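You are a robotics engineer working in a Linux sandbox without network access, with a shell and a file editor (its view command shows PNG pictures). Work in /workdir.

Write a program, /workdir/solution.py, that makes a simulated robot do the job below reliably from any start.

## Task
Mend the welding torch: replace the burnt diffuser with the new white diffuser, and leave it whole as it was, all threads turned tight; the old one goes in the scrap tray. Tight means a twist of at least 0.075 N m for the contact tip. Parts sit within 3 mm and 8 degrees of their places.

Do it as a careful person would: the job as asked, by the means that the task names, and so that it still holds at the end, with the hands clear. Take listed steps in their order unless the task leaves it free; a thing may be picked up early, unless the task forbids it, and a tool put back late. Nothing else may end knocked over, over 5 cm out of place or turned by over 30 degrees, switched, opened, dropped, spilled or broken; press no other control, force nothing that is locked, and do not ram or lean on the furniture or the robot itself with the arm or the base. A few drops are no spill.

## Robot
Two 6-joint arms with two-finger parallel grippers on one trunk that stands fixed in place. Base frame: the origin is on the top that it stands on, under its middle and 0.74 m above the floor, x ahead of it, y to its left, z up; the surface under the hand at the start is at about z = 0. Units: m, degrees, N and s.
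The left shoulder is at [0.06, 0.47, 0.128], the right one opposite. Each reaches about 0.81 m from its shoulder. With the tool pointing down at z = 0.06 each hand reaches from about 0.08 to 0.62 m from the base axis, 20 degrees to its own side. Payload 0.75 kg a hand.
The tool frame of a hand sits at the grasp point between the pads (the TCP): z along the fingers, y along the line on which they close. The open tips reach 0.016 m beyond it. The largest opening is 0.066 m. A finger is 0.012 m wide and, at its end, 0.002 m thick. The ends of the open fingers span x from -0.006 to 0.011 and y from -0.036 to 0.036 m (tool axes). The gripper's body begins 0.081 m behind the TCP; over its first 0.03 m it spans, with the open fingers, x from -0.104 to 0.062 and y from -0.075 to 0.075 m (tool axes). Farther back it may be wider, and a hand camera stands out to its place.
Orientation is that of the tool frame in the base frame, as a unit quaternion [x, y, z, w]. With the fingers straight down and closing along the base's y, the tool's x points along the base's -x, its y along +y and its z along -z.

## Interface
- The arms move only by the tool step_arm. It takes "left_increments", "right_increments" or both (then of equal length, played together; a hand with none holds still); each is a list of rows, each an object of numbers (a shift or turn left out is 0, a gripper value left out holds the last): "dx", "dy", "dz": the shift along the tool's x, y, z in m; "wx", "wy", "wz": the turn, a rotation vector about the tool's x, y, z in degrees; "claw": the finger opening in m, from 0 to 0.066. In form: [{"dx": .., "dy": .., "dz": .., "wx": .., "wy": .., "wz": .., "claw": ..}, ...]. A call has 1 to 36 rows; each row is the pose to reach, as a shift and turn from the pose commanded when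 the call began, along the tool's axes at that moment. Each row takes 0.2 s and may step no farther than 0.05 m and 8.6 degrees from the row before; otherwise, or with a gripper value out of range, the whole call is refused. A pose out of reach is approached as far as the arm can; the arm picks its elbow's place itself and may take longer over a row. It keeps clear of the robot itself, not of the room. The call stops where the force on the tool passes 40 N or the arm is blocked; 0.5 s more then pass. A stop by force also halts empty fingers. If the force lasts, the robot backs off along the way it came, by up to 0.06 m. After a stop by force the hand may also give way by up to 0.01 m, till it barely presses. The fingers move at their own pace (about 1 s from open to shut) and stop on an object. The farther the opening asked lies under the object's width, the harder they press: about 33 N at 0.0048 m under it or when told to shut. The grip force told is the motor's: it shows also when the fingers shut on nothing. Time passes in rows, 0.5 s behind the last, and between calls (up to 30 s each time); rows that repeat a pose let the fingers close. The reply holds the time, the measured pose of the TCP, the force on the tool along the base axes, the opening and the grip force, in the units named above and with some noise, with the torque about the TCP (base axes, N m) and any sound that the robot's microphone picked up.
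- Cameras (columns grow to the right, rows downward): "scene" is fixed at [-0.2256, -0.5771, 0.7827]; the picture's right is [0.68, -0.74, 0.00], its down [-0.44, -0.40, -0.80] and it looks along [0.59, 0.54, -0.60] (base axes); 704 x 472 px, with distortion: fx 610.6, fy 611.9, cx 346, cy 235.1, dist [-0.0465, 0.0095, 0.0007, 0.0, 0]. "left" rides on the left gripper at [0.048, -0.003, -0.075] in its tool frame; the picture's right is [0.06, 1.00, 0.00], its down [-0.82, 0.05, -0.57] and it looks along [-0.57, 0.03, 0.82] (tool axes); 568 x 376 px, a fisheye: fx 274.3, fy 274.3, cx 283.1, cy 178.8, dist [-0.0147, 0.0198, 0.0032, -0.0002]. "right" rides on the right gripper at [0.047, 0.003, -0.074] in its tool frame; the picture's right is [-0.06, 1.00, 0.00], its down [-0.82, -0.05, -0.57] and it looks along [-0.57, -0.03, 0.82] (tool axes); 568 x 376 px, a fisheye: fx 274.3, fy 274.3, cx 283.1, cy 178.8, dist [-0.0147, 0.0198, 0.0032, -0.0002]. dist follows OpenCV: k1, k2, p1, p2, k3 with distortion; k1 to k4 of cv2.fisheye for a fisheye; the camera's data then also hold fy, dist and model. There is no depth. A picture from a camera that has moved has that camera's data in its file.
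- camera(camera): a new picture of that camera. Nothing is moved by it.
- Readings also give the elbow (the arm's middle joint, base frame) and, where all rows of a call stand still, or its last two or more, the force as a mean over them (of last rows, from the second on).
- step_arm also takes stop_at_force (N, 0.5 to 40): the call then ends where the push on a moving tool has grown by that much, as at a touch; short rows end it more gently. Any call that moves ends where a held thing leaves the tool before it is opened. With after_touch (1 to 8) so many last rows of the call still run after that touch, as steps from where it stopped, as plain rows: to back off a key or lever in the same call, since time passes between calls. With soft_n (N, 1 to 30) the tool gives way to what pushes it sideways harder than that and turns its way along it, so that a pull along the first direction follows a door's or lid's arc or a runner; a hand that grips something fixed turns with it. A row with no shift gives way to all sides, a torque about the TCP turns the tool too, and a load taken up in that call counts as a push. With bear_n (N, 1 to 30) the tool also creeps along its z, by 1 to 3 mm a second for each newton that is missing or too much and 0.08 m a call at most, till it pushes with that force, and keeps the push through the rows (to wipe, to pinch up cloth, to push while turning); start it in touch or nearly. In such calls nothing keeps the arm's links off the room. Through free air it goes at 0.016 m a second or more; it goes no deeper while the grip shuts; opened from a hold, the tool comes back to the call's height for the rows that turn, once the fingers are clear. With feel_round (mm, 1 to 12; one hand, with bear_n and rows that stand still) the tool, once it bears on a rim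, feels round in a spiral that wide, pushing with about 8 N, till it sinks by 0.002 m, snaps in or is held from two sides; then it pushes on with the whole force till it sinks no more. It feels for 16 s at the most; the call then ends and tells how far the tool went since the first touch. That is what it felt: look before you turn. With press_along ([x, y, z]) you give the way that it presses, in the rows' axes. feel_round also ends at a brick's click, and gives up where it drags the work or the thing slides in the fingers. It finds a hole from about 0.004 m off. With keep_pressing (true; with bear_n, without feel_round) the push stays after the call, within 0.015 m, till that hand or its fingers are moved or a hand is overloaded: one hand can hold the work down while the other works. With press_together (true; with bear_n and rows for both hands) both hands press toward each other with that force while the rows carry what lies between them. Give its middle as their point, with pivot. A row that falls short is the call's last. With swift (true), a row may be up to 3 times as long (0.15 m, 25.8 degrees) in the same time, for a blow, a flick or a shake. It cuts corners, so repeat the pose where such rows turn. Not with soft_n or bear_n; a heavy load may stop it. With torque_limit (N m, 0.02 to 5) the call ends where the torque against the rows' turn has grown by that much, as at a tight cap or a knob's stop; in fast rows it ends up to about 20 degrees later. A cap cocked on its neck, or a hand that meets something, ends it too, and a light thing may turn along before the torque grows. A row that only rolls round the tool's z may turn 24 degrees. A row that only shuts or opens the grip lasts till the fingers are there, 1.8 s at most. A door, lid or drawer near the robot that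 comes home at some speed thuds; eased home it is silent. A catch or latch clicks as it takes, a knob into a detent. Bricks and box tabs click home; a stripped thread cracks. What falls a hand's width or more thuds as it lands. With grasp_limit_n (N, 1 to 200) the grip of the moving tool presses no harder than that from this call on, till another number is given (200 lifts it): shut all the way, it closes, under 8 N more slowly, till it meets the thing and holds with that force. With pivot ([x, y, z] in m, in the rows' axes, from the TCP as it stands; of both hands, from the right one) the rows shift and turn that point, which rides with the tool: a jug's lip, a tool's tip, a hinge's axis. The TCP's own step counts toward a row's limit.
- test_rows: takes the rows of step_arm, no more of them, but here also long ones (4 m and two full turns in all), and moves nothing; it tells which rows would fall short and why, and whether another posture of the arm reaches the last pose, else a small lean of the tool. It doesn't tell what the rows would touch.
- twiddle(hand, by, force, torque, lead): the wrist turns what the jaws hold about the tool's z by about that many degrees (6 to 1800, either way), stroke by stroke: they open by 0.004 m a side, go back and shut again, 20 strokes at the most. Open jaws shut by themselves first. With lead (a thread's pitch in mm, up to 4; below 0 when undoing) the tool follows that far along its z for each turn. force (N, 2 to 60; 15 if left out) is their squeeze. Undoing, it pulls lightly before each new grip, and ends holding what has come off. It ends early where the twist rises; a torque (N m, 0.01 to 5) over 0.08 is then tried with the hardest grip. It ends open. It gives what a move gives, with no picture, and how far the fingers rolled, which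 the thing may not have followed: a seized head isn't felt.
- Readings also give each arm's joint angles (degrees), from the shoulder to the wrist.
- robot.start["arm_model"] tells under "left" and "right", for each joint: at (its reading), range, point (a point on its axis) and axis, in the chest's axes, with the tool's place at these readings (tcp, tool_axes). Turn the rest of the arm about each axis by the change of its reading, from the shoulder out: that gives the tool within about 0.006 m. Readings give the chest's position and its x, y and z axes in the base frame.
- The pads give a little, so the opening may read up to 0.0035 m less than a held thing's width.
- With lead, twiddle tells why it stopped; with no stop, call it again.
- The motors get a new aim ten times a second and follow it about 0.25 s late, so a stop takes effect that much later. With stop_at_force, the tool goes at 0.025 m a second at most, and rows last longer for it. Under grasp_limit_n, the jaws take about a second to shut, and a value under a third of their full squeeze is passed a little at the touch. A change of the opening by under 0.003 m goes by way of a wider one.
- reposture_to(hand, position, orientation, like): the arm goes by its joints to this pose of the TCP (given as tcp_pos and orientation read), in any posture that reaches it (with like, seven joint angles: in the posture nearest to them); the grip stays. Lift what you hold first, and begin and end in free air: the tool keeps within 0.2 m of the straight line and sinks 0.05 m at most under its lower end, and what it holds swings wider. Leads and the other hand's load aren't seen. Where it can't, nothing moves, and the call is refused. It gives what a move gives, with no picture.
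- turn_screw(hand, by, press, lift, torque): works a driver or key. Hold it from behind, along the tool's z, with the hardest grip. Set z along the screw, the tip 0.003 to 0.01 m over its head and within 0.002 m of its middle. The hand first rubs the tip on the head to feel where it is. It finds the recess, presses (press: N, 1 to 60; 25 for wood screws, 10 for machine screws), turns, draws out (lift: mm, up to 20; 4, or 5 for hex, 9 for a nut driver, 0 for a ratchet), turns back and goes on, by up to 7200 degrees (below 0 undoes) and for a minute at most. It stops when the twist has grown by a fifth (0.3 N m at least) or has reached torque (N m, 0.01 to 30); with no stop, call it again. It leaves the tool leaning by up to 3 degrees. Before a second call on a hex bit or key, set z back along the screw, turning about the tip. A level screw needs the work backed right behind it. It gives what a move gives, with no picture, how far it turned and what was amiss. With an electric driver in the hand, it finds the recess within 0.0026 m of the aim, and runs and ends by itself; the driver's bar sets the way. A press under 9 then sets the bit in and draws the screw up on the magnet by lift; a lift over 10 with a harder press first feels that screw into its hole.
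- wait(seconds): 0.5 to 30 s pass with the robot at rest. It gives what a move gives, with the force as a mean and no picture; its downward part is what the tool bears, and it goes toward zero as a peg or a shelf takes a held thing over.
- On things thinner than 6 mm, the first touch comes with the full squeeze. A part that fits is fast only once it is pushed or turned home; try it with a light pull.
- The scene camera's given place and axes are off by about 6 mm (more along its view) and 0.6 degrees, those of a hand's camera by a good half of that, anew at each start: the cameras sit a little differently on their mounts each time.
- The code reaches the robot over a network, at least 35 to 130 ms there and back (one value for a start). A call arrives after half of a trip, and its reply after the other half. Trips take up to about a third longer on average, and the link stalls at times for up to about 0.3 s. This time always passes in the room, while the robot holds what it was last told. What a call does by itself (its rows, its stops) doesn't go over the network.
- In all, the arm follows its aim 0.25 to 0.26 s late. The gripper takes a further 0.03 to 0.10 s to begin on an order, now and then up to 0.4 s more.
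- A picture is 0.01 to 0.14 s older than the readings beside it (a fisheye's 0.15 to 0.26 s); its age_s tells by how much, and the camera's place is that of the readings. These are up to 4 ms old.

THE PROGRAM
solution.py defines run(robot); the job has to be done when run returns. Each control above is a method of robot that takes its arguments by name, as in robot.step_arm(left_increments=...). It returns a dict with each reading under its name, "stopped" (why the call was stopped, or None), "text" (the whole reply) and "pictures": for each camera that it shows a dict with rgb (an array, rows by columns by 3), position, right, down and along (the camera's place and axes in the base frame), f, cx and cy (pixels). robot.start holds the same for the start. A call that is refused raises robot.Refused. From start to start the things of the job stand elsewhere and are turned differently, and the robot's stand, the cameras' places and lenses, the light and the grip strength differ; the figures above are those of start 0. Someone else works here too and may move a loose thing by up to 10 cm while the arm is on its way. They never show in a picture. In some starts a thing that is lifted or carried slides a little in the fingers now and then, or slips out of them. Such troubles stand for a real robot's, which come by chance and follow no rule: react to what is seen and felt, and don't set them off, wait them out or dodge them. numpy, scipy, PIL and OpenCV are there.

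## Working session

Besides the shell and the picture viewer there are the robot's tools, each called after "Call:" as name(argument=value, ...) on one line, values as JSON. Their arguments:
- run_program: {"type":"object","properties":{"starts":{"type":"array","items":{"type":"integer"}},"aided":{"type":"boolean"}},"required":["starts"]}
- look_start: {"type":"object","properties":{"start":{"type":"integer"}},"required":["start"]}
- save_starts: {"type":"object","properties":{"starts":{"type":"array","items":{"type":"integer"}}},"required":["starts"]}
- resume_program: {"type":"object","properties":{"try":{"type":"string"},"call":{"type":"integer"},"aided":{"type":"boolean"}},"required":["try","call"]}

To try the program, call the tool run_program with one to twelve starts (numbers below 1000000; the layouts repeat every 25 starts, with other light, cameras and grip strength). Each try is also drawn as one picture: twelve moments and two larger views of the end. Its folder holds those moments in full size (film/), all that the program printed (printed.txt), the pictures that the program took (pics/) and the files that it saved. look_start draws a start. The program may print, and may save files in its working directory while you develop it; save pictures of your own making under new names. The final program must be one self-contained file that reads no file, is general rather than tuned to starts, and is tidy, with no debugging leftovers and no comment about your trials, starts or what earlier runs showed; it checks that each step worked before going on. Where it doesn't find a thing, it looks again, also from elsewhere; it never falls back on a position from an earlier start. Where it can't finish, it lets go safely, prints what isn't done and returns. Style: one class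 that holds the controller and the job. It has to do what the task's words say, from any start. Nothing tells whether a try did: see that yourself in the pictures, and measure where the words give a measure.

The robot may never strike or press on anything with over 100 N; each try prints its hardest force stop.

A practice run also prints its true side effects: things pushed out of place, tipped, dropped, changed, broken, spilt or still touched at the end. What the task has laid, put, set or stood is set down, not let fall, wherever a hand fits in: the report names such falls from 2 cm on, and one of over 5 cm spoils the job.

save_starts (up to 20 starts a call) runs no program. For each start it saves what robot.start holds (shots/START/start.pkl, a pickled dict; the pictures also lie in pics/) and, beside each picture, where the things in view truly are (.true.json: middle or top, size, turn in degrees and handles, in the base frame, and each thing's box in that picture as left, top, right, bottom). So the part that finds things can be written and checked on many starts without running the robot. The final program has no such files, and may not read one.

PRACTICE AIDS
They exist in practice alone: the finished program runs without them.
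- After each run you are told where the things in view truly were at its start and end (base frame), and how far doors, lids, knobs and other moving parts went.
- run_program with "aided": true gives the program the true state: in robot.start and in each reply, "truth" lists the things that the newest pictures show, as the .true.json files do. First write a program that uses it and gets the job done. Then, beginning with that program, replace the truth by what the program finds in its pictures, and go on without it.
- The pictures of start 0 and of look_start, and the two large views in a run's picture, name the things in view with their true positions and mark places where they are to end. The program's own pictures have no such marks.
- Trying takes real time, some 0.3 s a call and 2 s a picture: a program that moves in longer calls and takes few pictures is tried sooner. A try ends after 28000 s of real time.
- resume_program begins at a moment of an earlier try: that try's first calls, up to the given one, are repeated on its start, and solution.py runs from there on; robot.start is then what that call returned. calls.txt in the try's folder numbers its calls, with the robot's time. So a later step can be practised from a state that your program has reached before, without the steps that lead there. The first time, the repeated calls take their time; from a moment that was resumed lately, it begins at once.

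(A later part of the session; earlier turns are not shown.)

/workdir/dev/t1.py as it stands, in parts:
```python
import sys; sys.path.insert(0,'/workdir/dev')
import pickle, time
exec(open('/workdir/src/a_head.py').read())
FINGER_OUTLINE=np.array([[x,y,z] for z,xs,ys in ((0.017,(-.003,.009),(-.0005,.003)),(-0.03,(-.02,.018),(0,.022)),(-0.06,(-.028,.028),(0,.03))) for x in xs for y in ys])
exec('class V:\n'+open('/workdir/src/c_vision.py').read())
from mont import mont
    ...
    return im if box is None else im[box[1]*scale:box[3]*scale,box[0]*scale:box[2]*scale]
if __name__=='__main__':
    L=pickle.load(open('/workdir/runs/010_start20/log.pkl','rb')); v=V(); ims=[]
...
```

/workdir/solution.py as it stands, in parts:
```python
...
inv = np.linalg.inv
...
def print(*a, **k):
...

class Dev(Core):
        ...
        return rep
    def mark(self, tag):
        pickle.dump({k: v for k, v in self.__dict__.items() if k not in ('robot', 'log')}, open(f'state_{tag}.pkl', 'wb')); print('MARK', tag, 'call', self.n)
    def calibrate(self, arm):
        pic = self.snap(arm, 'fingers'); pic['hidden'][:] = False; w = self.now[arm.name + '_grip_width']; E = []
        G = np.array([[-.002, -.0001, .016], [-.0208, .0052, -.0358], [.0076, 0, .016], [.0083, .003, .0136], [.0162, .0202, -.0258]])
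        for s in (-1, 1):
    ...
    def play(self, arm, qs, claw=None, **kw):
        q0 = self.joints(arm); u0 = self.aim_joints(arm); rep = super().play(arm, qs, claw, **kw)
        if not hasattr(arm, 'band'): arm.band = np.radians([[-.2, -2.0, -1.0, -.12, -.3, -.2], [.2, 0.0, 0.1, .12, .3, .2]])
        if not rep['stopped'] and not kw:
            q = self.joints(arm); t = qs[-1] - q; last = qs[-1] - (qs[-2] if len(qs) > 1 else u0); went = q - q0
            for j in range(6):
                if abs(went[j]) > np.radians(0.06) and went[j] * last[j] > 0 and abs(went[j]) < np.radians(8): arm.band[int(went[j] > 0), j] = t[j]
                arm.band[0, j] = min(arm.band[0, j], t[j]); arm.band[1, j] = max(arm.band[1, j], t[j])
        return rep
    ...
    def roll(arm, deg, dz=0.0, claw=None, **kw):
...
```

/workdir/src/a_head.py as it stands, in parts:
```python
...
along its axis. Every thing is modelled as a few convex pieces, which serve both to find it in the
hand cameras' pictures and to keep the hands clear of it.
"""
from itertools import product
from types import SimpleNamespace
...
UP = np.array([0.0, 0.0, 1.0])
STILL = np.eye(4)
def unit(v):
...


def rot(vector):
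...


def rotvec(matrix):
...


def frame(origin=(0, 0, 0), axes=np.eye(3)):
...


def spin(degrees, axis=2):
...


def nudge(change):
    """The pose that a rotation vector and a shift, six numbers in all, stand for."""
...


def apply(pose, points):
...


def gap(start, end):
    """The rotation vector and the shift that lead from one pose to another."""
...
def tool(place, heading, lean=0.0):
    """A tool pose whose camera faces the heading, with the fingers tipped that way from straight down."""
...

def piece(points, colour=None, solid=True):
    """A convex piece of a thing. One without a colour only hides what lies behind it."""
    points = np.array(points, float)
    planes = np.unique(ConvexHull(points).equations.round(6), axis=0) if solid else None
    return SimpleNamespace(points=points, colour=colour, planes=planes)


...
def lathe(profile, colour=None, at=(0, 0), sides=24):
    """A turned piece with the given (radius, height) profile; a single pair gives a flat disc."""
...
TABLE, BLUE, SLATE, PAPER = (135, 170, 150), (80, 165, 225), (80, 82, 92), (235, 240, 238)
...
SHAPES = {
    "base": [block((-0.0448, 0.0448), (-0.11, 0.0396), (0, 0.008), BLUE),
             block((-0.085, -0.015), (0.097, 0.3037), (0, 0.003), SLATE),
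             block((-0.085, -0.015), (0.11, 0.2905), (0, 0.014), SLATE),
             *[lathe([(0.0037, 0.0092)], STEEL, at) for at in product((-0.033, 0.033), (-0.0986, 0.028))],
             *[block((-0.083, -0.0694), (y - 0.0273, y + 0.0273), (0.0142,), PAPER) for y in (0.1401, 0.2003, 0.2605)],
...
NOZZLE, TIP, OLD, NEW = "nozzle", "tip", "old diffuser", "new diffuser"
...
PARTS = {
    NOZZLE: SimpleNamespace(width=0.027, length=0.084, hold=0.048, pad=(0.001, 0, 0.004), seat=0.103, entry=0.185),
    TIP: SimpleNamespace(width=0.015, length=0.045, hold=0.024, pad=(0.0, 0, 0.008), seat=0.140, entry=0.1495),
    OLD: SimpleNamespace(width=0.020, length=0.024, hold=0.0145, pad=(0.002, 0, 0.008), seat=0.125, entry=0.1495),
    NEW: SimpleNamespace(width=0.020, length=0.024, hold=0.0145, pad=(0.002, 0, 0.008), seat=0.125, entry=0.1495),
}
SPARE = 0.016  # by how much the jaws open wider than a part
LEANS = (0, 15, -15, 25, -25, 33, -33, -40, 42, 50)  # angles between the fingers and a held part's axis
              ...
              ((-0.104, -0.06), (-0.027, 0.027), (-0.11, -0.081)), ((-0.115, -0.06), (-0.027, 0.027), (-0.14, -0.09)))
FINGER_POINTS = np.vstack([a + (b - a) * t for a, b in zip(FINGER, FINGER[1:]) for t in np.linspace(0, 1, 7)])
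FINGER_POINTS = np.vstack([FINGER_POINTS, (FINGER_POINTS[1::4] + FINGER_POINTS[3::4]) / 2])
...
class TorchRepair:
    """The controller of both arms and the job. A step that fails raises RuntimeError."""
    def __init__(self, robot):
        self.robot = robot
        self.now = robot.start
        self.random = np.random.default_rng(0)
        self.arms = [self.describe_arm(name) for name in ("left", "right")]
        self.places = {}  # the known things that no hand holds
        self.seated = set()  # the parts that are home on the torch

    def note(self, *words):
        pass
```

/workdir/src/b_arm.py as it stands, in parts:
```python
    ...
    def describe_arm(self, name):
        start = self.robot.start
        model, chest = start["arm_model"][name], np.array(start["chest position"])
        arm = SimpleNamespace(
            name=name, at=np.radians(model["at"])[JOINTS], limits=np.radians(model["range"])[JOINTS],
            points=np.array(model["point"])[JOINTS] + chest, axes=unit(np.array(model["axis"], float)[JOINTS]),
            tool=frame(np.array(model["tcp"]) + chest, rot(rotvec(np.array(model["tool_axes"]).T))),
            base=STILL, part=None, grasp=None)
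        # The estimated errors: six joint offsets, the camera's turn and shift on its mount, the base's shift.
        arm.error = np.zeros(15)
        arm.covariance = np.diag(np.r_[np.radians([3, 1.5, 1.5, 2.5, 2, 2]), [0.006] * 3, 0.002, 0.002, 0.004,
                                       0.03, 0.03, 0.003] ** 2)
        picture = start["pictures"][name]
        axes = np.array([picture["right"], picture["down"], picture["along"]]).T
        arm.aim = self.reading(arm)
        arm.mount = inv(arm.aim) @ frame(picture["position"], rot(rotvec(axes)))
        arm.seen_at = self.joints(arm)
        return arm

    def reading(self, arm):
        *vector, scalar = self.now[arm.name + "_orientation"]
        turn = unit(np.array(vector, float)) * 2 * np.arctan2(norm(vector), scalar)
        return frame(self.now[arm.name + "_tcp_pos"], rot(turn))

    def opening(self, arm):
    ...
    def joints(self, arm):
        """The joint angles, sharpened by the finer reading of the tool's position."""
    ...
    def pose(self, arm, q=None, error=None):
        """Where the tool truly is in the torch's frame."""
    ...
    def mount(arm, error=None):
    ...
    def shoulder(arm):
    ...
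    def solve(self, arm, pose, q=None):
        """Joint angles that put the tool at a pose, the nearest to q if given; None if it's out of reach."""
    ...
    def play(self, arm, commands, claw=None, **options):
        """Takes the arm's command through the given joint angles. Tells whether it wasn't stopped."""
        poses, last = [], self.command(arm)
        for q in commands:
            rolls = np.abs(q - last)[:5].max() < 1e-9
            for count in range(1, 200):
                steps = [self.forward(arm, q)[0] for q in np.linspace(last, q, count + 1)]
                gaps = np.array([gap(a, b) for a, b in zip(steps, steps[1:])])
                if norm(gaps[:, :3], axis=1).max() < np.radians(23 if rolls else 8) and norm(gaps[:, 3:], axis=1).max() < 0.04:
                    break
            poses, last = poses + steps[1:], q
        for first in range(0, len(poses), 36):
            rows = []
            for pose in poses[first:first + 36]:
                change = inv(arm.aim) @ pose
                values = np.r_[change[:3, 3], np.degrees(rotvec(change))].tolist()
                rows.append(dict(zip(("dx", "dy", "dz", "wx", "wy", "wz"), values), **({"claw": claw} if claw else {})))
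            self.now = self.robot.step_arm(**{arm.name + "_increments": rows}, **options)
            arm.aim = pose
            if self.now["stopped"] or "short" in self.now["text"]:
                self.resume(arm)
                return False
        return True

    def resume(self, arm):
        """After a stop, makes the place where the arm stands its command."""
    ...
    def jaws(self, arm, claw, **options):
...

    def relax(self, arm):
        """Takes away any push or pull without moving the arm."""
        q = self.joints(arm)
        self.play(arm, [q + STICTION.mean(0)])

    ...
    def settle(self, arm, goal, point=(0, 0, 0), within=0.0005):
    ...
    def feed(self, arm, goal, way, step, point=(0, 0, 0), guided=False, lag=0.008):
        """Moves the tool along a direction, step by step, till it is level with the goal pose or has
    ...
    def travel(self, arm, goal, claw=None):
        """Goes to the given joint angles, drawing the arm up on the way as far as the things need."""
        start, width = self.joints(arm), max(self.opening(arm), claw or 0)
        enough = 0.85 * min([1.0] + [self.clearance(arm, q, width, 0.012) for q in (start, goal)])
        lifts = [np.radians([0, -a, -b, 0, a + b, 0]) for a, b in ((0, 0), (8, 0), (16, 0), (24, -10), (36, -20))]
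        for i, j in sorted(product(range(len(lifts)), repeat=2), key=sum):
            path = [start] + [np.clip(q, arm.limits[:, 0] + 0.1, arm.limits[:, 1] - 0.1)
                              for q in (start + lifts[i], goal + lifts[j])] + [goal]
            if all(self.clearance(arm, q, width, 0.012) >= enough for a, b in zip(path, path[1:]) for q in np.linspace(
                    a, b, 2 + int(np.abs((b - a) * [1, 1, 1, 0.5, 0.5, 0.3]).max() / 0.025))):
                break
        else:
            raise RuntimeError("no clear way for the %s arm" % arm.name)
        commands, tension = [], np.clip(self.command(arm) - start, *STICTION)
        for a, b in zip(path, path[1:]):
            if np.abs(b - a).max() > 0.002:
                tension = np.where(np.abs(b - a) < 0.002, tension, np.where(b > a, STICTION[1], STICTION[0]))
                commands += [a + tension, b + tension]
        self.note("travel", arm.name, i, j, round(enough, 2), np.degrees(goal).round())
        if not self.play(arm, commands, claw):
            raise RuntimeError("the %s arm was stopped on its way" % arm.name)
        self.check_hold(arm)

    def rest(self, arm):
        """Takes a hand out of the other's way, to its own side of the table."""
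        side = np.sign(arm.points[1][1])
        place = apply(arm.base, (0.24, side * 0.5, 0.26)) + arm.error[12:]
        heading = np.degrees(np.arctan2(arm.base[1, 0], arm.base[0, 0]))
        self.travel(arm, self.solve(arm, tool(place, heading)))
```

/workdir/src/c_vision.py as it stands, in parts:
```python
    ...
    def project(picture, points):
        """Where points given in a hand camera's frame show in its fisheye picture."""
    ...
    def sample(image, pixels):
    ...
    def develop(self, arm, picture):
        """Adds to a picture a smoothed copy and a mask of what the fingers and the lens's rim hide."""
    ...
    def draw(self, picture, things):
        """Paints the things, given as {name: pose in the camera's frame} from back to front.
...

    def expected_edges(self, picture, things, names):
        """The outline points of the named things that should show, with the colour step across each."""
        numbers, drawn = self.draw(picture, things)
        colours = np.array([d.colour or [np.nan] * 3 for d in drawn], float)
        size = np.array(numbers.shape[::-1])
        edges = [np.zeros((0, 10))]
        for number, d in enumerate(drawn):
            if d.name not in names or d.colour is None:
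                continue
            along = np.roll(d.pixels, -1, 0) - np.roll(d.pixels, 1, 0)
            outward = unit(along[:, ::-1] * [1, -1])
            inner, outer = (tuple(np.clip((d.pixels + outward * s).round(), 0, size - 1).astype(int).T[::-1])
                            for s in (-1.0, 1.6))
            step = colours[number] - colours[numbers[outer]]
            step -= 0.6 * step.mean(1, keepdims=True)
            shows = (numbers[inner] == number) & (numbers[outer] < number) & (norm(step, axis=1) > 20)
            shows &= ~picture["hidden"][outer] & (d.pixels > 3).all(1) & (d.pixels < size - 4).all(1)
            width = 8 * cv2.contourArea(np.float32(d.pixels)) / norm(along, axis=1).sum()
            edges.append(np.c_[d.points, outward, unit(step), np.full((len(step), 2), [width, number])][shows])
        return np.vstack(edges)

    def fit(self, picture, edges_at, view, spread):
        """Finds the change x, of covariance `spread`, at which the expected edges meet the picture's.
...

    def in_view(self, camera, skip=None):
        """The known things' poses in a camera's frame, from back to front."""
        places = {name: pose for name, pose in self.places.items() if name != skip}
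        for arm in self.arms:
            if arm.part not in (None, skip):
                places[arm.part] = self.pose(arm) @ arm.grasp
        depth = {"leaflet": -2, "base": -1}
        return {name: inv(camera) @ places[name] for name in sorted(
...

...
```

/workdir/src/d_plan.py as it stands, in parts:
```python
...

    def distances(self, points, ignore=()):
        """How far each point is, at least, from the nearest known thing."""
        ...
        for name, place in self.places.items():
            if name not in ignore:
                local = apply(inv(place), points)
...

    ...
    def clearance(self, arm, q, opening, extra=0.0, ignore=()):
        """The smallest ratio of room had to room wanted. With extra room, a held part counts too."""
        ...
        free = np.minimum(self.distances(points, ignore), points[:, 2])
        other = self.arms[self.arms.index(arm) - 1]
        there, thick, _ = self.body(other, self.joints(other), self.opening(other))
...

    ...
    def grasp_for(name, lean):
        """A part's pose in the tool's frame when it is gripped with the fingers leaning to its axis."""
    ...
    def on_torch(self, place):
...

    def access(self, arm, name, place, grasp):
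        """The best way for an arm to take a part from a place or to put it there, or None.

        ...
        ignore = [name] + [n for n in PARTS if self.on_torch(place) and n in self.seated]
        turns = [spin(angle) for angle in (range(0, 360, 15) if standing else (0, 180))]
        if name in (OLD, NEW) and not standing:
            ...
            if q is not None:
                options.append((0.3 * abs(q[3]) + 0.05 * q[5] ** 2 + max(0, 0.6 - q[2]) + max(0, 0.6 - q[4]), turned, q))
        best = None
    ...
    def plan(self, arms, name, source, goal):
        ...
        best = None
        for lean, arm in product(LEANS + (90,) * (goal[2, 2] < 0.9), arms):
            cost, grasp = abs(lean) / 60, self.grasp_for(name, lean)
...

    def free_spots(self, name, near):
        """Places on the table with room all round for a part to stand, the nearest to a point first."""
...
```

```bash
cd /workdir; python3 - <<'E'
import re
p='src/a_head.py'; s=open(p).read()
s=s.replace('''SPARE = 0.016  #''','''SEATS = {name: frame((0, 0, part.seat)) for name, part in PARTS.items()}
STEM_TOP = 0.1495
TIP_HOLE = frame((-0.05, 0.2003, 0.0045))  # the tip's place in the rack
PITCH, THREAD = 0.00125, 0.0054  # of the tip's thread, and how deep it goes in
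SPARE = 0.016  #''')
s=s.replace('''FINGER_POINTS = np.vstack([a +''','''FINGER_EDGES = np.array([[(-0.0208, 0.0052, -0.0358), (-0.002, -0.0001, 0.016)],
                         [(-0.002, -0.0001, 0.016), (0.0076, 0, 0.016)],
                         [(0.0083, 0.003, 0.0136), (0.0162, 0.0202, -0.0258)]])
FINGER_POINTS = np.vstack([a +''')
s=s.replace('''def piece(points''','''def tones(rgb):
    """Colours on a scale on which the light's tint is an offset and its brightness counts little."""
    logs = np.log(np.asarray(rgb, np.float32) + 8)
    return logs - 0.6 * logs.mean(-1, keepdims=True)


def piece(points''')
s=s.replace('''        self.seated = set()  # the parts that are home on the torch
''','''        self.seated = set()  # the parts that are home on the torch
        self.last_seen = {}
        self.turner = self.helper = None  # the arm that screws the tip, and the other
        self.tight = self.inspected = False
''')
open(p,'w').write(s)

p='src/b_arm.py'; s=open(p).read()
s=s.replace("base=STILL, part=None, grasp=None)","base=STILL, part=None, grasp=None, resting=False)")
s=s.replace("0.03, 0.03, 0.003]","0.05, 0.05, 0.003]")
s=s.replace('''            rolls = np.abs(q - last)[:5].max() < 1e-9
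''','').replace("np.radians(23 if rolls else 8)","np.radians(8)")
s=s.replace('''    def relax(self, arm):''','''    def roll(self, arm, degrees, pace=23, **options):
        """Rolls the hand, counterclockwise from above for degrees over 0. Tells whether it wasn't stopped."""
        calls = int(np.ceil(abs(degrees) / min(120, 36 * pace)))
        for _ in range(calls):
            angles = np.linspace(0, -degrees / calls, 1 + int(np.ceil(abs(degrees) / calls / pace)))[1:]
            self.now = self.robot.step_arm(**{arm.name + "_increments": [{"wz": a} for a in angles.tolist()]}, **options)
            arm.aim = arm.aim @ spin(angles[-1])
            if self.now["stopped"]:
                self.resume(arm)
                return False
        return True

    def check_hold(self, arm):
        name = arm.part
        if name and self.opening(arm) < PARTS[name].width - 0.006:
            self.last_seen[name], arm.part = self.pose(arm)[:3, 3] * [1, 1, 0], None
            raise RuntimeError("the %s slipped out of the fingers" % name)

    def relax(self, arm):''')
s=s.replace('''        start, width = self.joints(arm), max(self.opening(arm), claw or 0)
''','''        if not arm.resting:
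            pass
        start, width = self.joints(arm), max(self.opening(arm), claw or 0)
''').replace('''        if not arm.resting:
            pass
''','')
s=s[:s.index('    def rest(self, arm):')]+'''    def rest(self, arm):
        """Takes a hand out of the other's way, to its own side of the table."""
        if not arm.resting:
            place = apply(arm.base, (0.24, np.sign(arm.points[1][1]) * 0.5, 0.26)) + arm.error[12:]
            self.travel(arm, self.solve(arm, tool(place, np.degrees(rotvec(arm.base)[2]))))
            arm.resting = True

    def go(self, arm, goal, claw=None):
        """Travels once the other arm is out of the way."""
        self.rest(self.other(arm))
        arm.resting = False
        self.travel(arm, goal, claw)
'''
s=s.replace('''    def reading(self, arm):''','''    def other(self, arm):
        return self.arms[arm is self.arms[0]]

    def reading(self, arm):''')
open(p,'w').write(s)

p='src/d_plan.py'; s=open(p).read()
s=s.replace("other = self.arms[self.arms.index(arm) - 1]","other = self.other(arm)")
s=s.replace("def access(self, arm, name, place, grasp):","def access(self, arm, name, place, grasp, roll=0.0):")
s=s.replace("range(0, 360, 15) if standing","range(0, 360, 60 if name == TIP else 15) if standing")
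s=s.replace("0.05 * q[5] ** 2","0.05 * (q[5] - roll) ** 2")
s=s.replace("LEANS + (90,) * (goal[2, 2] < 0.9)","LEANS")
open(p,'w').write(s)

p='src/c_vision.py'; s=open(p).read()
s=s[:s.index('    def in_view(self')]+'''    def in_view(self, camera, **supposed):
        """The known things' poses in a camera's frame, from back to front."""
        places = dict(self.places, **{arm.part: self.pose(arm) @ arm.grasp for arm in self.arms if arm.part})
        places.update(supposed)
        depth = {"leaflet": -3, "tray": -2, "base": -1, "torch": 0.1}
        shown = [name for name in places if places[name] is not None]
        shown.sort(key=lambda name: depth.get(name) or apply(places[name], UP * PARTS[name].length)[2])
        return {name: inv(camera) @ places[name] for name in shown}

    @staticmethod
    def correct(arm, slope, change, left):
        """Updates an arm's error estimate from what was learnt about some functions of it."""
        spread = slope @ arm.covariance @ slope.T
        gain = arm.covariance @ slope.T @ inv(spread)
        arm.error, arm.covariance = arm.error + gain @ change, arm.covariance - gain @ (spread - left) @ gain.T

    def calibrate(self, arm, picture):
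        """Finds from the fingers' outlines how the camera sits on the hand."""
        def view(x):
            return inv(self.mount(arm, arm.error + slope.T @ x))

        def edges_at(x):
            edges = []
            for side in (-1, 1):
                ends = (FINGER_EDGES + [0, self.opening(arm) / 2, 0]) * [1, side, 1]
                middle = self.project(picture, apply(view(x), ends.mean((0, 1))))
                for (start, end), count in zip(ends, (22, 8, 18)):
                    points = np.linspace(start, end, count)
                    pixels = self.project(picture, apply(view(x), points))
                    outward = unit(np.gradient(pixels, axis=0)[:, ::-1] * [1, -1])
                    outward *= np.sign(((pixels - middle) * outward).sum())
                    edges.append(np.c_[points, outward, np.full((count, 5), [-0.58, -0.58, -0.58, 20, 0])][1:-1])
            return np.vstack(edges)

        slope = np.eye(15)[6:12]
        x, left, found, expected = self.fit(picture, edges_at, view, slope @ arm.covariance @ slope.T)
        self.note("calibrate", arm.name, found, expected, np.degrees(x[:3]).round(2), (x[3:] * 1e3).round(1))
        if found > 0.6 * expected:
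            self.correct(arm, slope, x, left)
        return found > 0.6 * expected

    def camera_slope(self, arm):
        """How the camera's pose, in its own frame, changes with the arm's errors."""
        q = self.joints(arm)
        changes = [inv(self.camera(arm, q)) @ self.camera(arm, q, arm.error + 1e-4 * e) for e in np.eye(15)]
        return np.array([np.r_[rotvec(change), change[:3, 3]] / 1e-4 for change in changes]).T

    def refine(self, arm, picture):
        """Corrects the arm's error estimate from the way that the fixture shows in its camera."""
        camera, slope = self.camera(arm), self.camera_slope(arm)
        fixed = ["base", "torch"] + [name for name in (NOZZLE, TIP) if name in self.seated]

        def edges_at(x):
            seen_from = camera @ nudge(x)
            held = {arm.part: seen_from @ inv(self.mount(arm)) @ arm.grasp} if arm.part else {}
            return self.expected_edges(picture, self.in_view(seen_from, **held), {n: self.places[n] for n in fixed})

        x, left, found, expected = self.fit(
            picture, edges_at, lambda x: inv(camera @ nudge(x)), slope @ arm.covariance @ slope.T)
        self.note("refine", arm.name, found, expected, np.degrees(x[:3]).round(2), (x[3:] * 1e3).round(1))
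        if found >= max(25, 0.5 * expected):
            self.correct(arm, slope, x, left)
        return found >= max(25, 0.5 * expected)

    def locate(self, picture, name, place, about, doubt):
        """Fits a part's outline near a supposed place, letting it turn and shift in the frame `about` by
        the six standard deviations in doubt. Gives the place and the share of its outline that was found."""
        def moved(x):
            return about @ nudge(x) @ inv(about) @ place

        def edges_at(x):
            return self.expected_edges(picture, self.in_view(picture["camera"], **{name: moved(x)}), {name: STILL})

        x, _, found, expected = self.fit(
            picture, edges_at, lambda x: inv(picture["camera"]) @ moved(x), np.diag(np.square(doubt) + 1e-10))
        self.note("locate", name, found, expected, np.degrees(x[:3]).round(1), (x[3:] * 1e3).round(1))
        return moved(x), found / (expected + 5)
'''
s=s.replace('''    def expected_edges(self, picture, things, names):
        """The outline points of the named things that should show, with the colour step across each."""''','''    def expected_edges(self, picture, things, wanted):
        """The outline points that should show of the wanted things, given as {name: pose to list it at}.

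        Each row holds a point, the way out in the picture, the colour step, and the piece's width."""''')
s=s.replace("if d.name not in names or","if d.name not in wanted or")
s=s.replace("edges = [np.zeros((0, 10))]","edges = [np.zeros((0, 9))]")
s=s.replace("edges.append(np.c_[d.points, outward, unit(step), np.full((len(step), 2), [width, number])][shows])","edges.append(np.c_[apply(wanted[d.name], d.points), outward, unit(step), np.full(len(step), width)][shows])")
s=s.replace("np.full((count, 5), [-0.58, -0.58, -0.58, 20, 0])","np.full((count, 4), [-0.58, -0.58, -0.58, 20])")
open(p,'w').write(s)
E
cat > src/e_find.py <<'E'

    # ---- Finding ----

    def look(self, arm):
        """Takes a picture and corrects from it the arm's error estimate and the held part's place in the hand."""
        self.now = self.robot.wait(seconds=0.5)
        self.check_hold(arm)
        picture = self.develop(arm, self.robot.camera(camera=arm.name)["pictures"][arm.name])
        moved, arm.seen_at = min(np.abs(self.joints(arm) - arm.seen_at).max(), 1), self.joints(arm)
        wander = np.repeat([0.0007 + 0.0026 * moved, 0, 0.0002 + 0.0008 * moved], [6, 6, 3])
        arm.covariance = arm.covariance + np.diag(wander ** 2)
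        if arm.part:
            pose, picture["camera"] = self.pose(arm), self.camera(arm)
            place, share = self.locate(picture, arm.part, pose @ arm.grasp, pose @ frame(PARTS[arm.part].pad),
                                       (0.015, 0.08, 0, 0.002, 0.0004, 0.002))
            if share > 0.55:
                arm.grasp = inv(pose) @ place
        picture["sure"] = "base" in self.places and self.refine(arm, picture)
        picture["camera"] = self.camera(arm)
        return picture

    def views(self, arm, targets, distance):
        """Looks at each place on the table in turn, from the near side and from the far side."""
        for target, heading in product(targets, (0, 180)):
            reach = target - self.shoulder(arm)
            azimuth = np.degrees(np.arctan2(reach[1], reach[0]))
            back = frame(-apply(arm.mount, distance * unit(np.array([0, -0.4, 1]))))
            for tilt in (0, 10, 20, 30, 40):
                q = self.solve(arm, tool(target, azimuth, tilt) @ spin(azimuth - heading) @ back)
                if q is not None and q[2] > 0.5 and self.clearance(arm, q, 0.066, 0.02) > 1:
                    self.go(arm, q, None if arm.part else 0.066)
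                    yield self.look(arm)
                    break

    def likeness(self, picture, name, colour):
        """For each pixel, from -1 to 1, whether it has the colour rather than that of what is known there."""
        seen, shows = tones(picture["smooth"]), ~picture["hidden"]
        green = seen[shows][:, 1] - seen[shows][:, ::2].max(1)
        table = np.median(seen[shows][green >= np.percentile(green, 80)], axis=0)
        numbers, drawn = self.draw(picture, self.in_view(picture["camera"], **{name: None}))
        known = tones([d.colour or colour for d in drawn])[numbers]
        step, change = tones(colour) - known, seen - table + tones(TABLE) - known
        size = np.maximum(norm(step, axis=2), 1e-3)
        along = (change * step).sum(2) / size ** 2
        astray = norm(change - along[..., None] * step, axis=2) / size
        likeness = np.clip(2 * np.minimum(along, 1) - 1 - 0.7 * astray, -1, 1) * (shows & (size > 0.1))
        likeness[[0, -1]] = likeness[:, [0, -1]] = 0
        return np.float32(likeness)

    def probes(self, pieces, posture):
        """Points inside some pieces and round their foot, with weights for and against."""
        corners = apply(posture, np.vstack([p.points for p in pieces]))
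        low, high = corners.min(0), corners.max(0)
        points = self.random.uniform(low, high, (1000, 3))
        local = np.c_[apply(inv(posture), points), np.ones(1000)]
        inside = points[np.any([(local @ p.planes.T).max(1) < 0 for p in pieces], axis=0)][:40]
        half, ring = (high - low)[:2] / 2, lathe([(1, 0)]).points[:, :2]
        ring = ring / np.abs(ring).max(1, keepdims=True) * (half + np.clip(0.3 * half.min(), 0.004, 0.02))
        around = np.c_[ring + (low + high)[:2] / 2, np.full(len(ring), low[2])]
        return np.vstack([inside, around]), np.r_[[0.6 / len(inside)] * len(inside), [-0.4 / len(around)] * len(around)]

    def search(self, picture, name, near, radius, posture=STILL):
        """The likeliest places of a thing within a radius of a point, by its colours alone, with scores."""
        solids = [p for p in SHAPES[name] if p.colour and p.planes is not None]
        cues = [(self.likeness(picture, name, colour), *self.probes([p for p in solids if p.colour == colour], posture))
                for colour in dict.fromkeys(p.colour for p in solids)]
        size = norm(np.ptp(np.vstack([points for _, points, _ in cues]), axis=0)[:2])

        def heights(tries):
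            levels = (0.003, 0.004, 0.008, 0.014) if name in PARTS else ()
            return np.max([0 * tries[:, 0]] + [z * (self.distances(
                np.c_[tries[:, :2], np.full(len(tries), z - 0.0005)], PARTS, ("base", "tray")) < 0) for z in levels], axis=0)

        def scores(tries):
            total, z = 0, heights(tries)[:, None]
            for likeness, points, weights in cues:
                flat = (tries[:, :1] + 1j * tries[:, 1:2]) + np.exp(1j * tries[:, 2:]) * (points[:, 0] + 1j * points[:, 1])
                seen = apply(inv(picture["camera"]), np.stack([flat.real, flat.imag, z + points[:, 2]], -1))
                total = total + self.sample(likeness, self.project(picture, seen)) @ weights
            return total / len(cues)

        tries = np.r_[near[:2], 0] + self.random.uniform(-1, 1, (30000, 3)) * [radius, radius, np.pi]
        marks, found = scores(tries), []
        for _ in range(5):
            best = tries[np.argmax(marks)]
            marks[norm((tries - best) * [1, 1, size / 2 * (name not in PARTS)], axis=1) < 0.4 * size] = -1
            for scale in (0.12, 0.05, 0.02):
                close = np.vstack([best, best + self.random.normal(size=(500, 3)) * scale * [size, size, 2.5]])
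                best = close[np.argmax(scores(close))]
            place = frame((*best[:2], heights(best[None])[0])) @ spin(np.degrees(best[2])) @ posture
            found.append((scores(best[None])[0], place))
        self.note("search", name, [(round(float(s), 2), (p[:2, 3] * 1e3).round().tolist()) for s, p in found])
        return sorted(found, key=lambda pair: -pair[0])

    def spot(self, picture, name, near, radius):
        """Notes a loose thing's place if the picture shows it. Tells whether it does."""
        if name in PARTS:
            part, options = PARTS[name], []
            lying = frame((-part.length / 2, 0, part.width / 2)) @ spin(90, 1) @ spin(90)
            for posture in (lying,) if name == TIP else (STILL, lying):
                for score, place in self.search(picture, name, near, radius, posture)[:3]:
                    middle = frame(apply(place, UP * part.length / 2))
                    doubt = (0, 0, 0.25 * (posture is lying), 0.0025, 0.0025, 0.0003)
                    options += [self.locate(picture, name, place, middle, doubt)] if score > 0.2 else []
            place, score = max(options, key=lambda pair: pair[1], default=(None, 0))
        else:
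            score, place = self.search(picture, name, near, radius)[0]
        if score < (0.6 if name in PARTS else 0.35):
            return False
        self.places[name], self.last_seen[name] = place, place[:3, 3] * [1, 1, 0]
        self.note("spotted", name, round(score, 2), (place[:3, 3] * 1e3).round(1), place[:3, 2].round(2))
        return True

    def table_grid(self, arm):
        return apply(arm.base, [(x, y, 0) for y in (0.1, -0.15, 0.33) for x in (0.3, 0.16, 0.44)])

    def find(self, name):
        """A thing's place. If it isn't known, looks where it was last and then all over the table."""
        targets = [self.last_seen[name]] if name in self.last_seen else []
        for target in targets + list(self.table_grid(self.arms[0])):
            arm = min(self.arms, key=lambda arm: norm(target - self.shoulder(arm)) + 0.15 * bool(arm.part))
            if name in self.places or any(picture["sure"] and self.spot(picture, name, target, 0.25)
                                          for picture in self.views(arm, [target], 0.33)):
                return self.places[name]
        raise RuntimeError("the %s was not found" % name)

    def find_fixture(self, arm, picture):
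        """Ties an arm's frame to the torch's, if the picture shows its base plate and the rack."""
        score, place = self.search(picture, "base", self.table_grid(arm)[0], 0.3)[0]
        before = arm.base, arm.error, arm.covariance, dict(self.places)
        arm.base = inv(place) @ arm.base
        self.places.update({"base": STILL, "torch": STILL}, **{name: SEATS[name] for name in self.seated})
        marks = apply(inv(self.camera(arm)), [(0, -0.035, 0.008), (-0.05, 0.2, 0.014)])
        slope = np.vstack([np.array([self.project(picture, apply(inv(nudge(1e-4 * e)), mark)) - self.project(picture, mark)
                                     for e in np.eye(6)]).T / 1e-4 for mark in marks]) @ self.camera_slope(arm)
        self.correct(arm, slope, np.zeros(4), inv(inv(slope @ arm.covariance @ slope.T) + np.eye(4) / 4 ** 2))
        if score > 0.3 and self.refine(arm, picture) and self.refine(arm, picture):
            picture["camera"] = self.camera(arm)
            return True
        arm.base, arm.error, arm.covariance, self.places = before
        return False

    def survey(self):
        """Calibrates both arms on the fixture and notes where the other things are."""
        self.seated = {NOZZLE, TIP, OLD}
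        uncalibrated = [arm.name for arm in self.arms if not self.calibrate(
            arm, self.develop(arm, self.robot.start["pictures"][arm.name]))]
        for arm in self.arms:
            self.resume(arm)
        for arm in self.arms:
            self.rest(arm)
        for arm in self.arms:
            for picture in self.views(arm, self.table_grid(arm), 0.42):
                if arm.name in uncalibrated and self.calibrate(arm, picture):
                    uncalibrated.remove(arm.name)
                    picture["camera"] = self.camera(arm)
                if arm.name not in uncalibrated and self.find_fixture(arm, picture):
                    break
            else:
                raise RuntimeError("the %s hand didn't find the torch" % arm.name)
            if arm is self.arms[0]:
                self.other(arm).base = arm.base
            for picture in chain([picture], self.views(arm, [np.array([0, 0.04, 0])], 0.36)):
                for name in ("leaflet", "tray", NEW):
                    if name not in self.places and picture.get("sure") is not False:
                        self.spot(picture, name, (0, 0), 0.35)
        for name in ("leaflet", "tray", NEW):
            self.find(name)
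E
cat > src/f_job.py <<'E'

    # ---- Handling ----

    def reach_for(self, arm, name, grasp, roll=0.0):
        """Brings the open fingers round a part. Gives the access used."""
        part, steady = PARTS[name], name in self.seated or np.allclose(self.places[name][:3, 3], TIP_HOLE[:3, 3])
        for _ in range(5):
            place = self.places[name]
            access = self.access(arm, name, place, grasp, roll)
            if access is None:
                raise RuntimeError("the %s can't be reached" % name)
            self.go(arm, access.hover, part.width + SPARE)
            picture = self.look(arm)
            if not steady and not self.spot(picture, name, place[:3, 3], 0.13):
                del self.places[name]
                raise RuntimeError("the %s is no longer where it was" % name)
            middle = UP * part.length / 2
            shift = apply(self.places[name], middle) - apply(place, middle)
            turn = np.cross(place[:3, 2], self.places[name][:3, 2])
            if norm(shift) < 0.005 and norm(turn) < 0.15 and (picture["sure"] or not steady):
                break
        else:
            raise RuntimeError("the %s couldn't be made out" % name)
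        turn *= np.sign(place[:3, 2] @ self.places[name][:3, 2])
        access.place = frame(apply(self.places[name], middle), rot(turn) @ access.place[:3, :3]) @ frame(-middle)
        goal = access.place @ inv(grasp)
        self.settle(arm, frame(access.way * access.out) @ goal, part.pad, 0.0015)
        self.feed(arm, goal, -access.way, 0.012, part.pad, lag=0.012)
        if steady:
            self.look(arm)
        self.settle(arm, goal, part.pad, 0.0007)
        return access

    def grip(self, arm, name):
        self.jaws(arm, 0.0)
        self.note("grip", name, self.opening(arm))
        if abs(self.opening(arm) - PARTS[name].width) > 0.004:
            if name not in self.seated:
                del self.places[name]
            raise RuntimeError("the fingers missed the %s" % name)

    def lift(self, arm, name, place, height):
        """Draws a gripped part straight up from its place."""
        arm.part, arm.grasp = name, inv(self.pose(arm)) @ place
        arm.grasp = frame((0, -apply(arm.grasp, UP * PARTS[name].hold)[1], 0)) @ arm.grasp
        del self.places[name]
        self.seated.discard(name)
        goal = frame(UP * height) @ place @ inv(arm.grasp)
        if self.feed(arm, goal, UP, 0.01, arm.grasp[:3, 3], lag=0.04) > 0.01:
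            arm.part, self.places[name] = None, place
            self.seated |= {name} if self.on_torch(place) else set()
            raise RuntimeError("the %s doesn't come off" % name)

    def pick(self, arm, name, grasp):
        access = self.reach_for(arm, name, grasp)
        self.grip(arm, name)
        self.lift(arm, name, access.place, access.out * access.way[2] if self.on_torch(access.place) else 0.04)

    def insert(self, arm, goal, roll=0.0):
        """Lowers the held part onto the table, or onto or into its mate, until it rests there."""
        name, part = arm.part, PARTS[arm.part]
        for _ in range(3):
            grasp, access = arm.grasp, self.access(arm, name, goal, arm.grasp, roll)
            if access is None:
                raise RuntimeError("the %s can't be brought to its place" % name)
            self.go(arm, access.hover)
            self.look(arm)
            if norm(gap(grasp, arm.grasp)[:3]) < 0.1:
                break

        def at(height, offset=(0, 0)):
            return frame((*offset, height - goal[2, 3])) @ access.place @ inv(arm.grasp)

        def lower(height, step, offset=(0, 0), **options):
            return self.feed(arm, at(height, offset), -UP, step, arm.grasp[:3, 3], **options)

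        mouth = STEM_TOP if self.on_torch(goal) else 0.014 if goal is TIP_HOLE else None
        self.settle(arm, at(goal[2, 3] + access.out), arm.grasp[:3, 3], 0.0015)
        if mouth is None:
            lower(goal[2, 3] + 0.006, 0.012, lag=0.012)
            if lower(goal[2, 3] - 0.005, 0.003, lag=0.003) > 0.012:
                raise RuntimeError("something is under the %s" % name)
            return access
        lower(mouth + 0.005, 0.01, lag=0.012)
        for offset in 0.0015 * np.array([(0, 0), (0, 0), (1, 0), (-1, 0), (0, 1), (0, -1)]):
            self.look(arm)
            self.settle(arm, at(mouth + 0.004, offset), arm.grasp[:3, 3], 0.0004)
            depth = max(goal[2, 3], mouth - 0.007)
            if depth + lower(depth - 0.002, 0.0025, offset, lag=0.005) - 0.002 < mouth - 0.002:
                break
            self.feed(arm, at(mouth + 0.005), UP, 0.005, arm.grasp[:3, 3], lag=0.03)
        else:
            raise RuntimeError("the %s doesn't go on" % name)
        if lower(goal[2, 3] - 0.004, 0.005, guided=True, lag=0.025 if name == NOZZLE else 0.004) > 0.008:
            raise RuntimeError("the %s doesn't go home" % name)
        return access

    def let_go(self, arm, name, access):
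        """Opens the fingers from a part that rests in its place and draws them away."""
        self.relax(arm)
        arm.part, self.places[name], self.last_seen[name] = None, access.place, access.place[:3, 3] * [1, 1, 0]
        self.seated |= {name} if self.on_torch(access.place) else set()
        self.jaws(arm, PARTS[name].width + SPARE)
        height = PARTS[name].length - PARTS[name].hold + 0.024
        self.feed(arm, frame(UP * height) @ self.pose(arm), UP, 0.015, lag=0.03)

    def put(self, arm, goal):
        self.let_go(arm, arm.part, self.insert(arm, goal))

    def free_arms(self):
        return [arm for arm in self.arms if not arm.part]

    def carry(self, name, goal, arms):
        """Takes a part to a place with a single grip, if one of the arms can. Tells whether it did."""
        plan = self.plan(arms, name, self.find(name), goal)
        if plan:
            self.note("carry", name, plan.arm.name, plan.lean, round(plan.cost, 2), (goal[:3, 3] * 1e3).round())
            self.pick(plan.arm, name, plan.grasp)
            self.put(plan.arm, goal)
        return bool(plan)

    def set_aside(self, name, takers, goal):
        """Stands a part on a free spot from which one of the takers can bring it to the goal."""
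        holder = next((arm for arm in self.arms if arm.part == name), None)
        for spot in self.free_spots(name, goal[:3, 3])[:60]:
            if holder and not self.access(holder, name, spot, holder.grasp) or not self.plan(takers, name, spot, goal):
                continue
            if holder:
                return self.put(holder, spot)
            if self.carry(name, spot, self.free_arms()):
                return None
        raise RuntimeError("no place was found for the %s" % name)

    # ---- The job ----

    def unscrew(self, arm):
        """Turns the tip out stroke by stroke, with a light pull after each, and keeps hold of it."""
        access = self.reach_for(arm, TIP, self.grasp_for(TIP, 0), np.radians(-120))
        stroke = 60 * int((arm.limits[5, 1] - 0.15 - self.joints(arm)[5]) / np.radians(60))
        for _ in range(3000 // stroke):
            self.grip(arm, TIP)
            if not self.roll(arm, stroke):
                raise RuntimeError("the tip doesn't turn")
            self.places[TIP] = frame(UP * PITCH * stroke / 360) @ self.places[TIP]
            place, held, command = self.places[TIP][2, 3], self.pose(arm), self.command(arm)
            if self.feed(arm, frame(UP * 0.005) @ held, UP, 0.003, guided=True, lag=0.005) < 0.002:
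                grasp = inv(held) @ frame(UP * (place - access.place[2, 3])) @ access.place @ spin(stroke)
                return self.lift(arm, TIP, frame(axes=grasp[:3, :3]) @ STILL * 0 + self.pose(arm) @ grasp, 0.015)
            self.play(arm, [command])
            self.jaws(arm, PARTS[TIP].width + 0.011)
            self.roll(arm, -stroke)
            goal = frame(UP * (place - access.place[2, 3])) @ access.place @ inv(self.grasp_for(TIP, 0))
            self.settle(arm, goal, PARTS[TIP].pad, 0.001)
        raise RuntimeError("the tip doesn't come out")

    def screw_in(self, arm):
        access = self.insert(arm, frame(UP * THREAD) @ SEATS[TIP], np.radians(130))
        raise SystemExit

    def scrap_place(self):
        return self.find("tray") @ frame(UP * 0.004)

    def mend(self):
        """Does what is left of the job, from whatever state it is in."""
        if not self.turner:
            ways = [self.access(arm, TIP, SEATS[TIP], self.grasp_for(TIP, 0)) for arm in self.arms]
            self.turner = self.arms[int(np.argmin([way.cost if way else np.inf for way in ways]))]
            self.helper = self.other(self.turner)
        for arm in self.arms:
            if arm.part not in (None, TIP):
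                self.set_aside(arm.part, self.arms, self.scrap_place() if arm.part == OLD else SEATS[arm.part])
        if {OLD, NOZZLE} <= self.seated:
            if not self.plan([self.helper], NEW, self.find(NEW), SEATS[NEW]):
                self.set_aside(NEW, [self.helper], SEATS[NEW])
            self.mark("nozzle")
            self.set_aside(NOZZLE, self.arms, SEATS[NOZZLE])
        if {OLD, TIP} <= self.seated:
            self.mark("unscrew")
            self.unscrew(self.turner)
        if OLD in self.seated:
            self.mark("old")
            if not self.carry(OLD, self.scrap_place(), self.free_arms()):
                self.set_aside(OLD, self.arms, self.scrap_place())
        if NEW not in self.seated:
            self.mark("new")
            if not self.carry(NEW, SEATS[NEW], self.free_arms()):
                raise RuntimeError("no way to bring the new diffuser")
        if not self.tight:
            self.mark("screw")
            self.screw_in(self.turner)
        if NOZZLE not in self.seated:
            self.mark("close")
            self.carry(NOZZLE, SEATS[NOZZLE], self.free_arms())

    def run(self):
        self.survey()
        self.mark("surveyed")
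        self.mend()
E
python3 - <<'E'
p='/workdir/src/a_head.py'; s=open(p).read()
s=s.replace("from itertools import product","from itertools import chain, product")
s+='''
    def mark(self, tag):
        pass

'''
open(p,'w').write(s)
p='/workdir/src/d_plan.py'; s=open(p).read()
s=s.replace("def distances(self, points, ignore=()):","def distances(self, points, ignore=(), only=SHAPES):").replace("if name not in ignore:","if name in only and name not in ignore:")
open(p,'w').write(s)
p='/workdir/src/f_job.py'; s=open(p).read()
s=s.replace("frame(axes=grasp[:3, :3]) @ STILL * 0 + self.pose(arm) @ grasp","self.pose(arm) @ grasp")
open(p,'w').write(s)
E
cat > src/z_tail.py <<'E'


def run(robot):
    TorchRepair(robot).run()
E
cat > src/devwrap.py <<'E'


# ======== development wrapper ========
import pickle, time, traceback, os
np.set_printoptions(precision=4, suppress=True, linewidth=220)
RESUME = None
TRUE = {"gas nozzle": NOZZLE, "contact tip": TIP, "burnt diffuser": OLD, "white diffuser": NEW, "scrap tray": "tray", "torch leaflet": "leaflet"}


class Counting:
    def __init__(self, robot, dev):
        self.r, self.dev, self.start, self.Refused = robot, dev, robot.start, robot.Refused

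    def __getattr__(self, name):
        def call(**kw):
            try:
                rep = getattr(self.r, name)(**kw)
            except self.Refused as e:
                self.dev.note("REFUSED", name, str(e)[:300]); raise
            self.dev.calls += 1
            if rep.get("truth"): self.dev.truth = rep["truth"]
            extra = [l for l in rep["text"].split("\n") if not l.startswith(("left_", "right_", "chest", "time_s", "left joints", "right joints"))]
            if name != "camera" and (extra or rep.get("stopped")): self.dev.note("  TEXT", name, rep.get("stopped"), extra)
            return rep
        return call


class Dev(TorchRepair):
    def __init__(self, robot):
        self.calls, self.truth, self.log, self.origin, self.cpu = 0, robot.start.get("truth"), [], None, time.process_time()
        self.out = open("debug.txt", "a", buffering=1)
        if "arm_model" in robot.start and robot.start["time_s"] < 0.01:
            super().__init__(Counting(robot, self))
            for t in self.truth or []:
                if t["name"] == "gas nozzle": self.origin = np.array(t["centre"]) * [1, 1, 0]
        else:
            for path in RESUME:
                state = pickle.load(open(path, "rb"))
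                if abs(state["now"]["left_tcp_pos"][0] - robot.start["left_tcp_pos"][0]) + abs(state["now"]["right_tcp_pos"][1] - robot.start["right_tcp_pos"][1]) < 0.003: break
            self.__dict__.update(state); self.robot = Counting(robot, self)
            self.turner, self.helper = [self.arms[i] if i is not None else None for i in self.roles]
            if "left_tcp_pos" in robot.start: self.now = robot.start
            self.note("RESUMED", path)

    def note(self, *words):
        print(f"[{self.calls} {self.now['time_s']:.0f}s]", *words, file=self.out)

    def mark(self, tag):
        self.roles = [None if a is None else int(a is self.arms[1]) for a in (self.turner, self.helper)]
        state = {k: v for k, v in self.__dict__.items() if k not in ("robot", "log", "out", "turner", "helper", "last")}
        state["now"] = {k: v for k, v in self.now.items() if k != "pictures"}
        pickle.dump(state, open(f"state_{tag}.pkl", "wb"))
        self.note("MARK", tag, "call", self.calls, "cpu", round(time.process_time() - self.cpu))

    def true_parts(self):
        if self.origin is None: return {}
        return {TRUE[t["name"]]: t for t in self.truth or [] if t["name"] in TRUE}

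    def compare(self):
        places = dict(self.places, **{a.part: self.pose(a) @ a.grasp for a in self.arms if a.part})
        for name, t in self.true_parts().items():
            if name in PARTS:
                c = (np.array(t["centre"]) - self.origin) * 1e3
                mine = apply(places[name], UP * PARTS[name].length / 2) * 1e3 if name in places else None
                if mine is None or norm(c - mine) > 2 or any(a.part == name for a in self.arms):
                    self.note("      TRUE", name, c.round(1), "tilt", t["tilt"], "yaw", t["yaw"], "| mine-true", None if mine is None else ((mine - c).round(1), round(float(np.degrees(np.arccos(np.clip(places[name][2, 2], -1, 1)))), 1)))

    def look(self, arm):
        before = pickle.dumps(dict(arms=self.arms, places=self.places, seated=self.seated))
        picture = super().look(arm)
        self.log.append(dict(hand=arm.name, before=before, after=pickle.dumps(dict(arms=self.arms, places=self.places, seated=self.seated)), call=self.calls,
                             pic={k: v for k, v in picture.items() if k not in ("smooth", "hidden")}, truth=self.truth, origin=self.origin,
                             now={k: v for k, v in self.now.items() if k != "pictures"}))
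        self.note("LOOK", len(self.log) - 1, arm.name, picture["sure"], "tcp", (self.pose(arm)[:3, 3] * 1e3).round(1), "err", np.degrees(arm.error[:6]).round(1))
        self.compare()
        return picture

    def go_on(self):
        self.mend()


def run(robot):
    dev = Dev(robot)
    try:
        dev.go_on() if dev.places else dev.run()
    except BaseException:
        dev.note(traceback.format_exc()); print(traceback.format_exc()[-600:])
    finally:
        dev.note("END cpu", round(time.process_time() - dev.cpu))
        pickle.dump(dev.log, open("log.pkl", "wb"))
E
cat > dev/build.py <<'E'
import sys,re
parts=['a_head','b_arm','c_vision','d_plan','e_find','f_job']
def source(): return ''.join(open(f'/workdir/src/{p}.py').read().rstrip('\n')+'\n'+('\n' if p in('a_head','b_arm') else '') for p in parts)
if __name__=='__main__':
    s=source()
    if sys.argv[1]=='dev':
        w=open('/workdir/src/devwrap.py').read()
        rs=[a for a in sys.argv[2:] if a.endswith('.pkl')]; ex=[a for a in sys.argv[2:] if a.endswith('.py')]
        w=w.replace('RESUME = None','RESUME = '+repr(['/workdir/'+r for r in rs]))
        s+=w+''.join('\n'+open(e).read() for e in ex)
    open('/workdir/solution.py','w').write(s); compile(s,'s','exec'); print(len(s.split('\n')),'lines')
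E
python3 dev/build.py dev
```

```text
1193 lines
```

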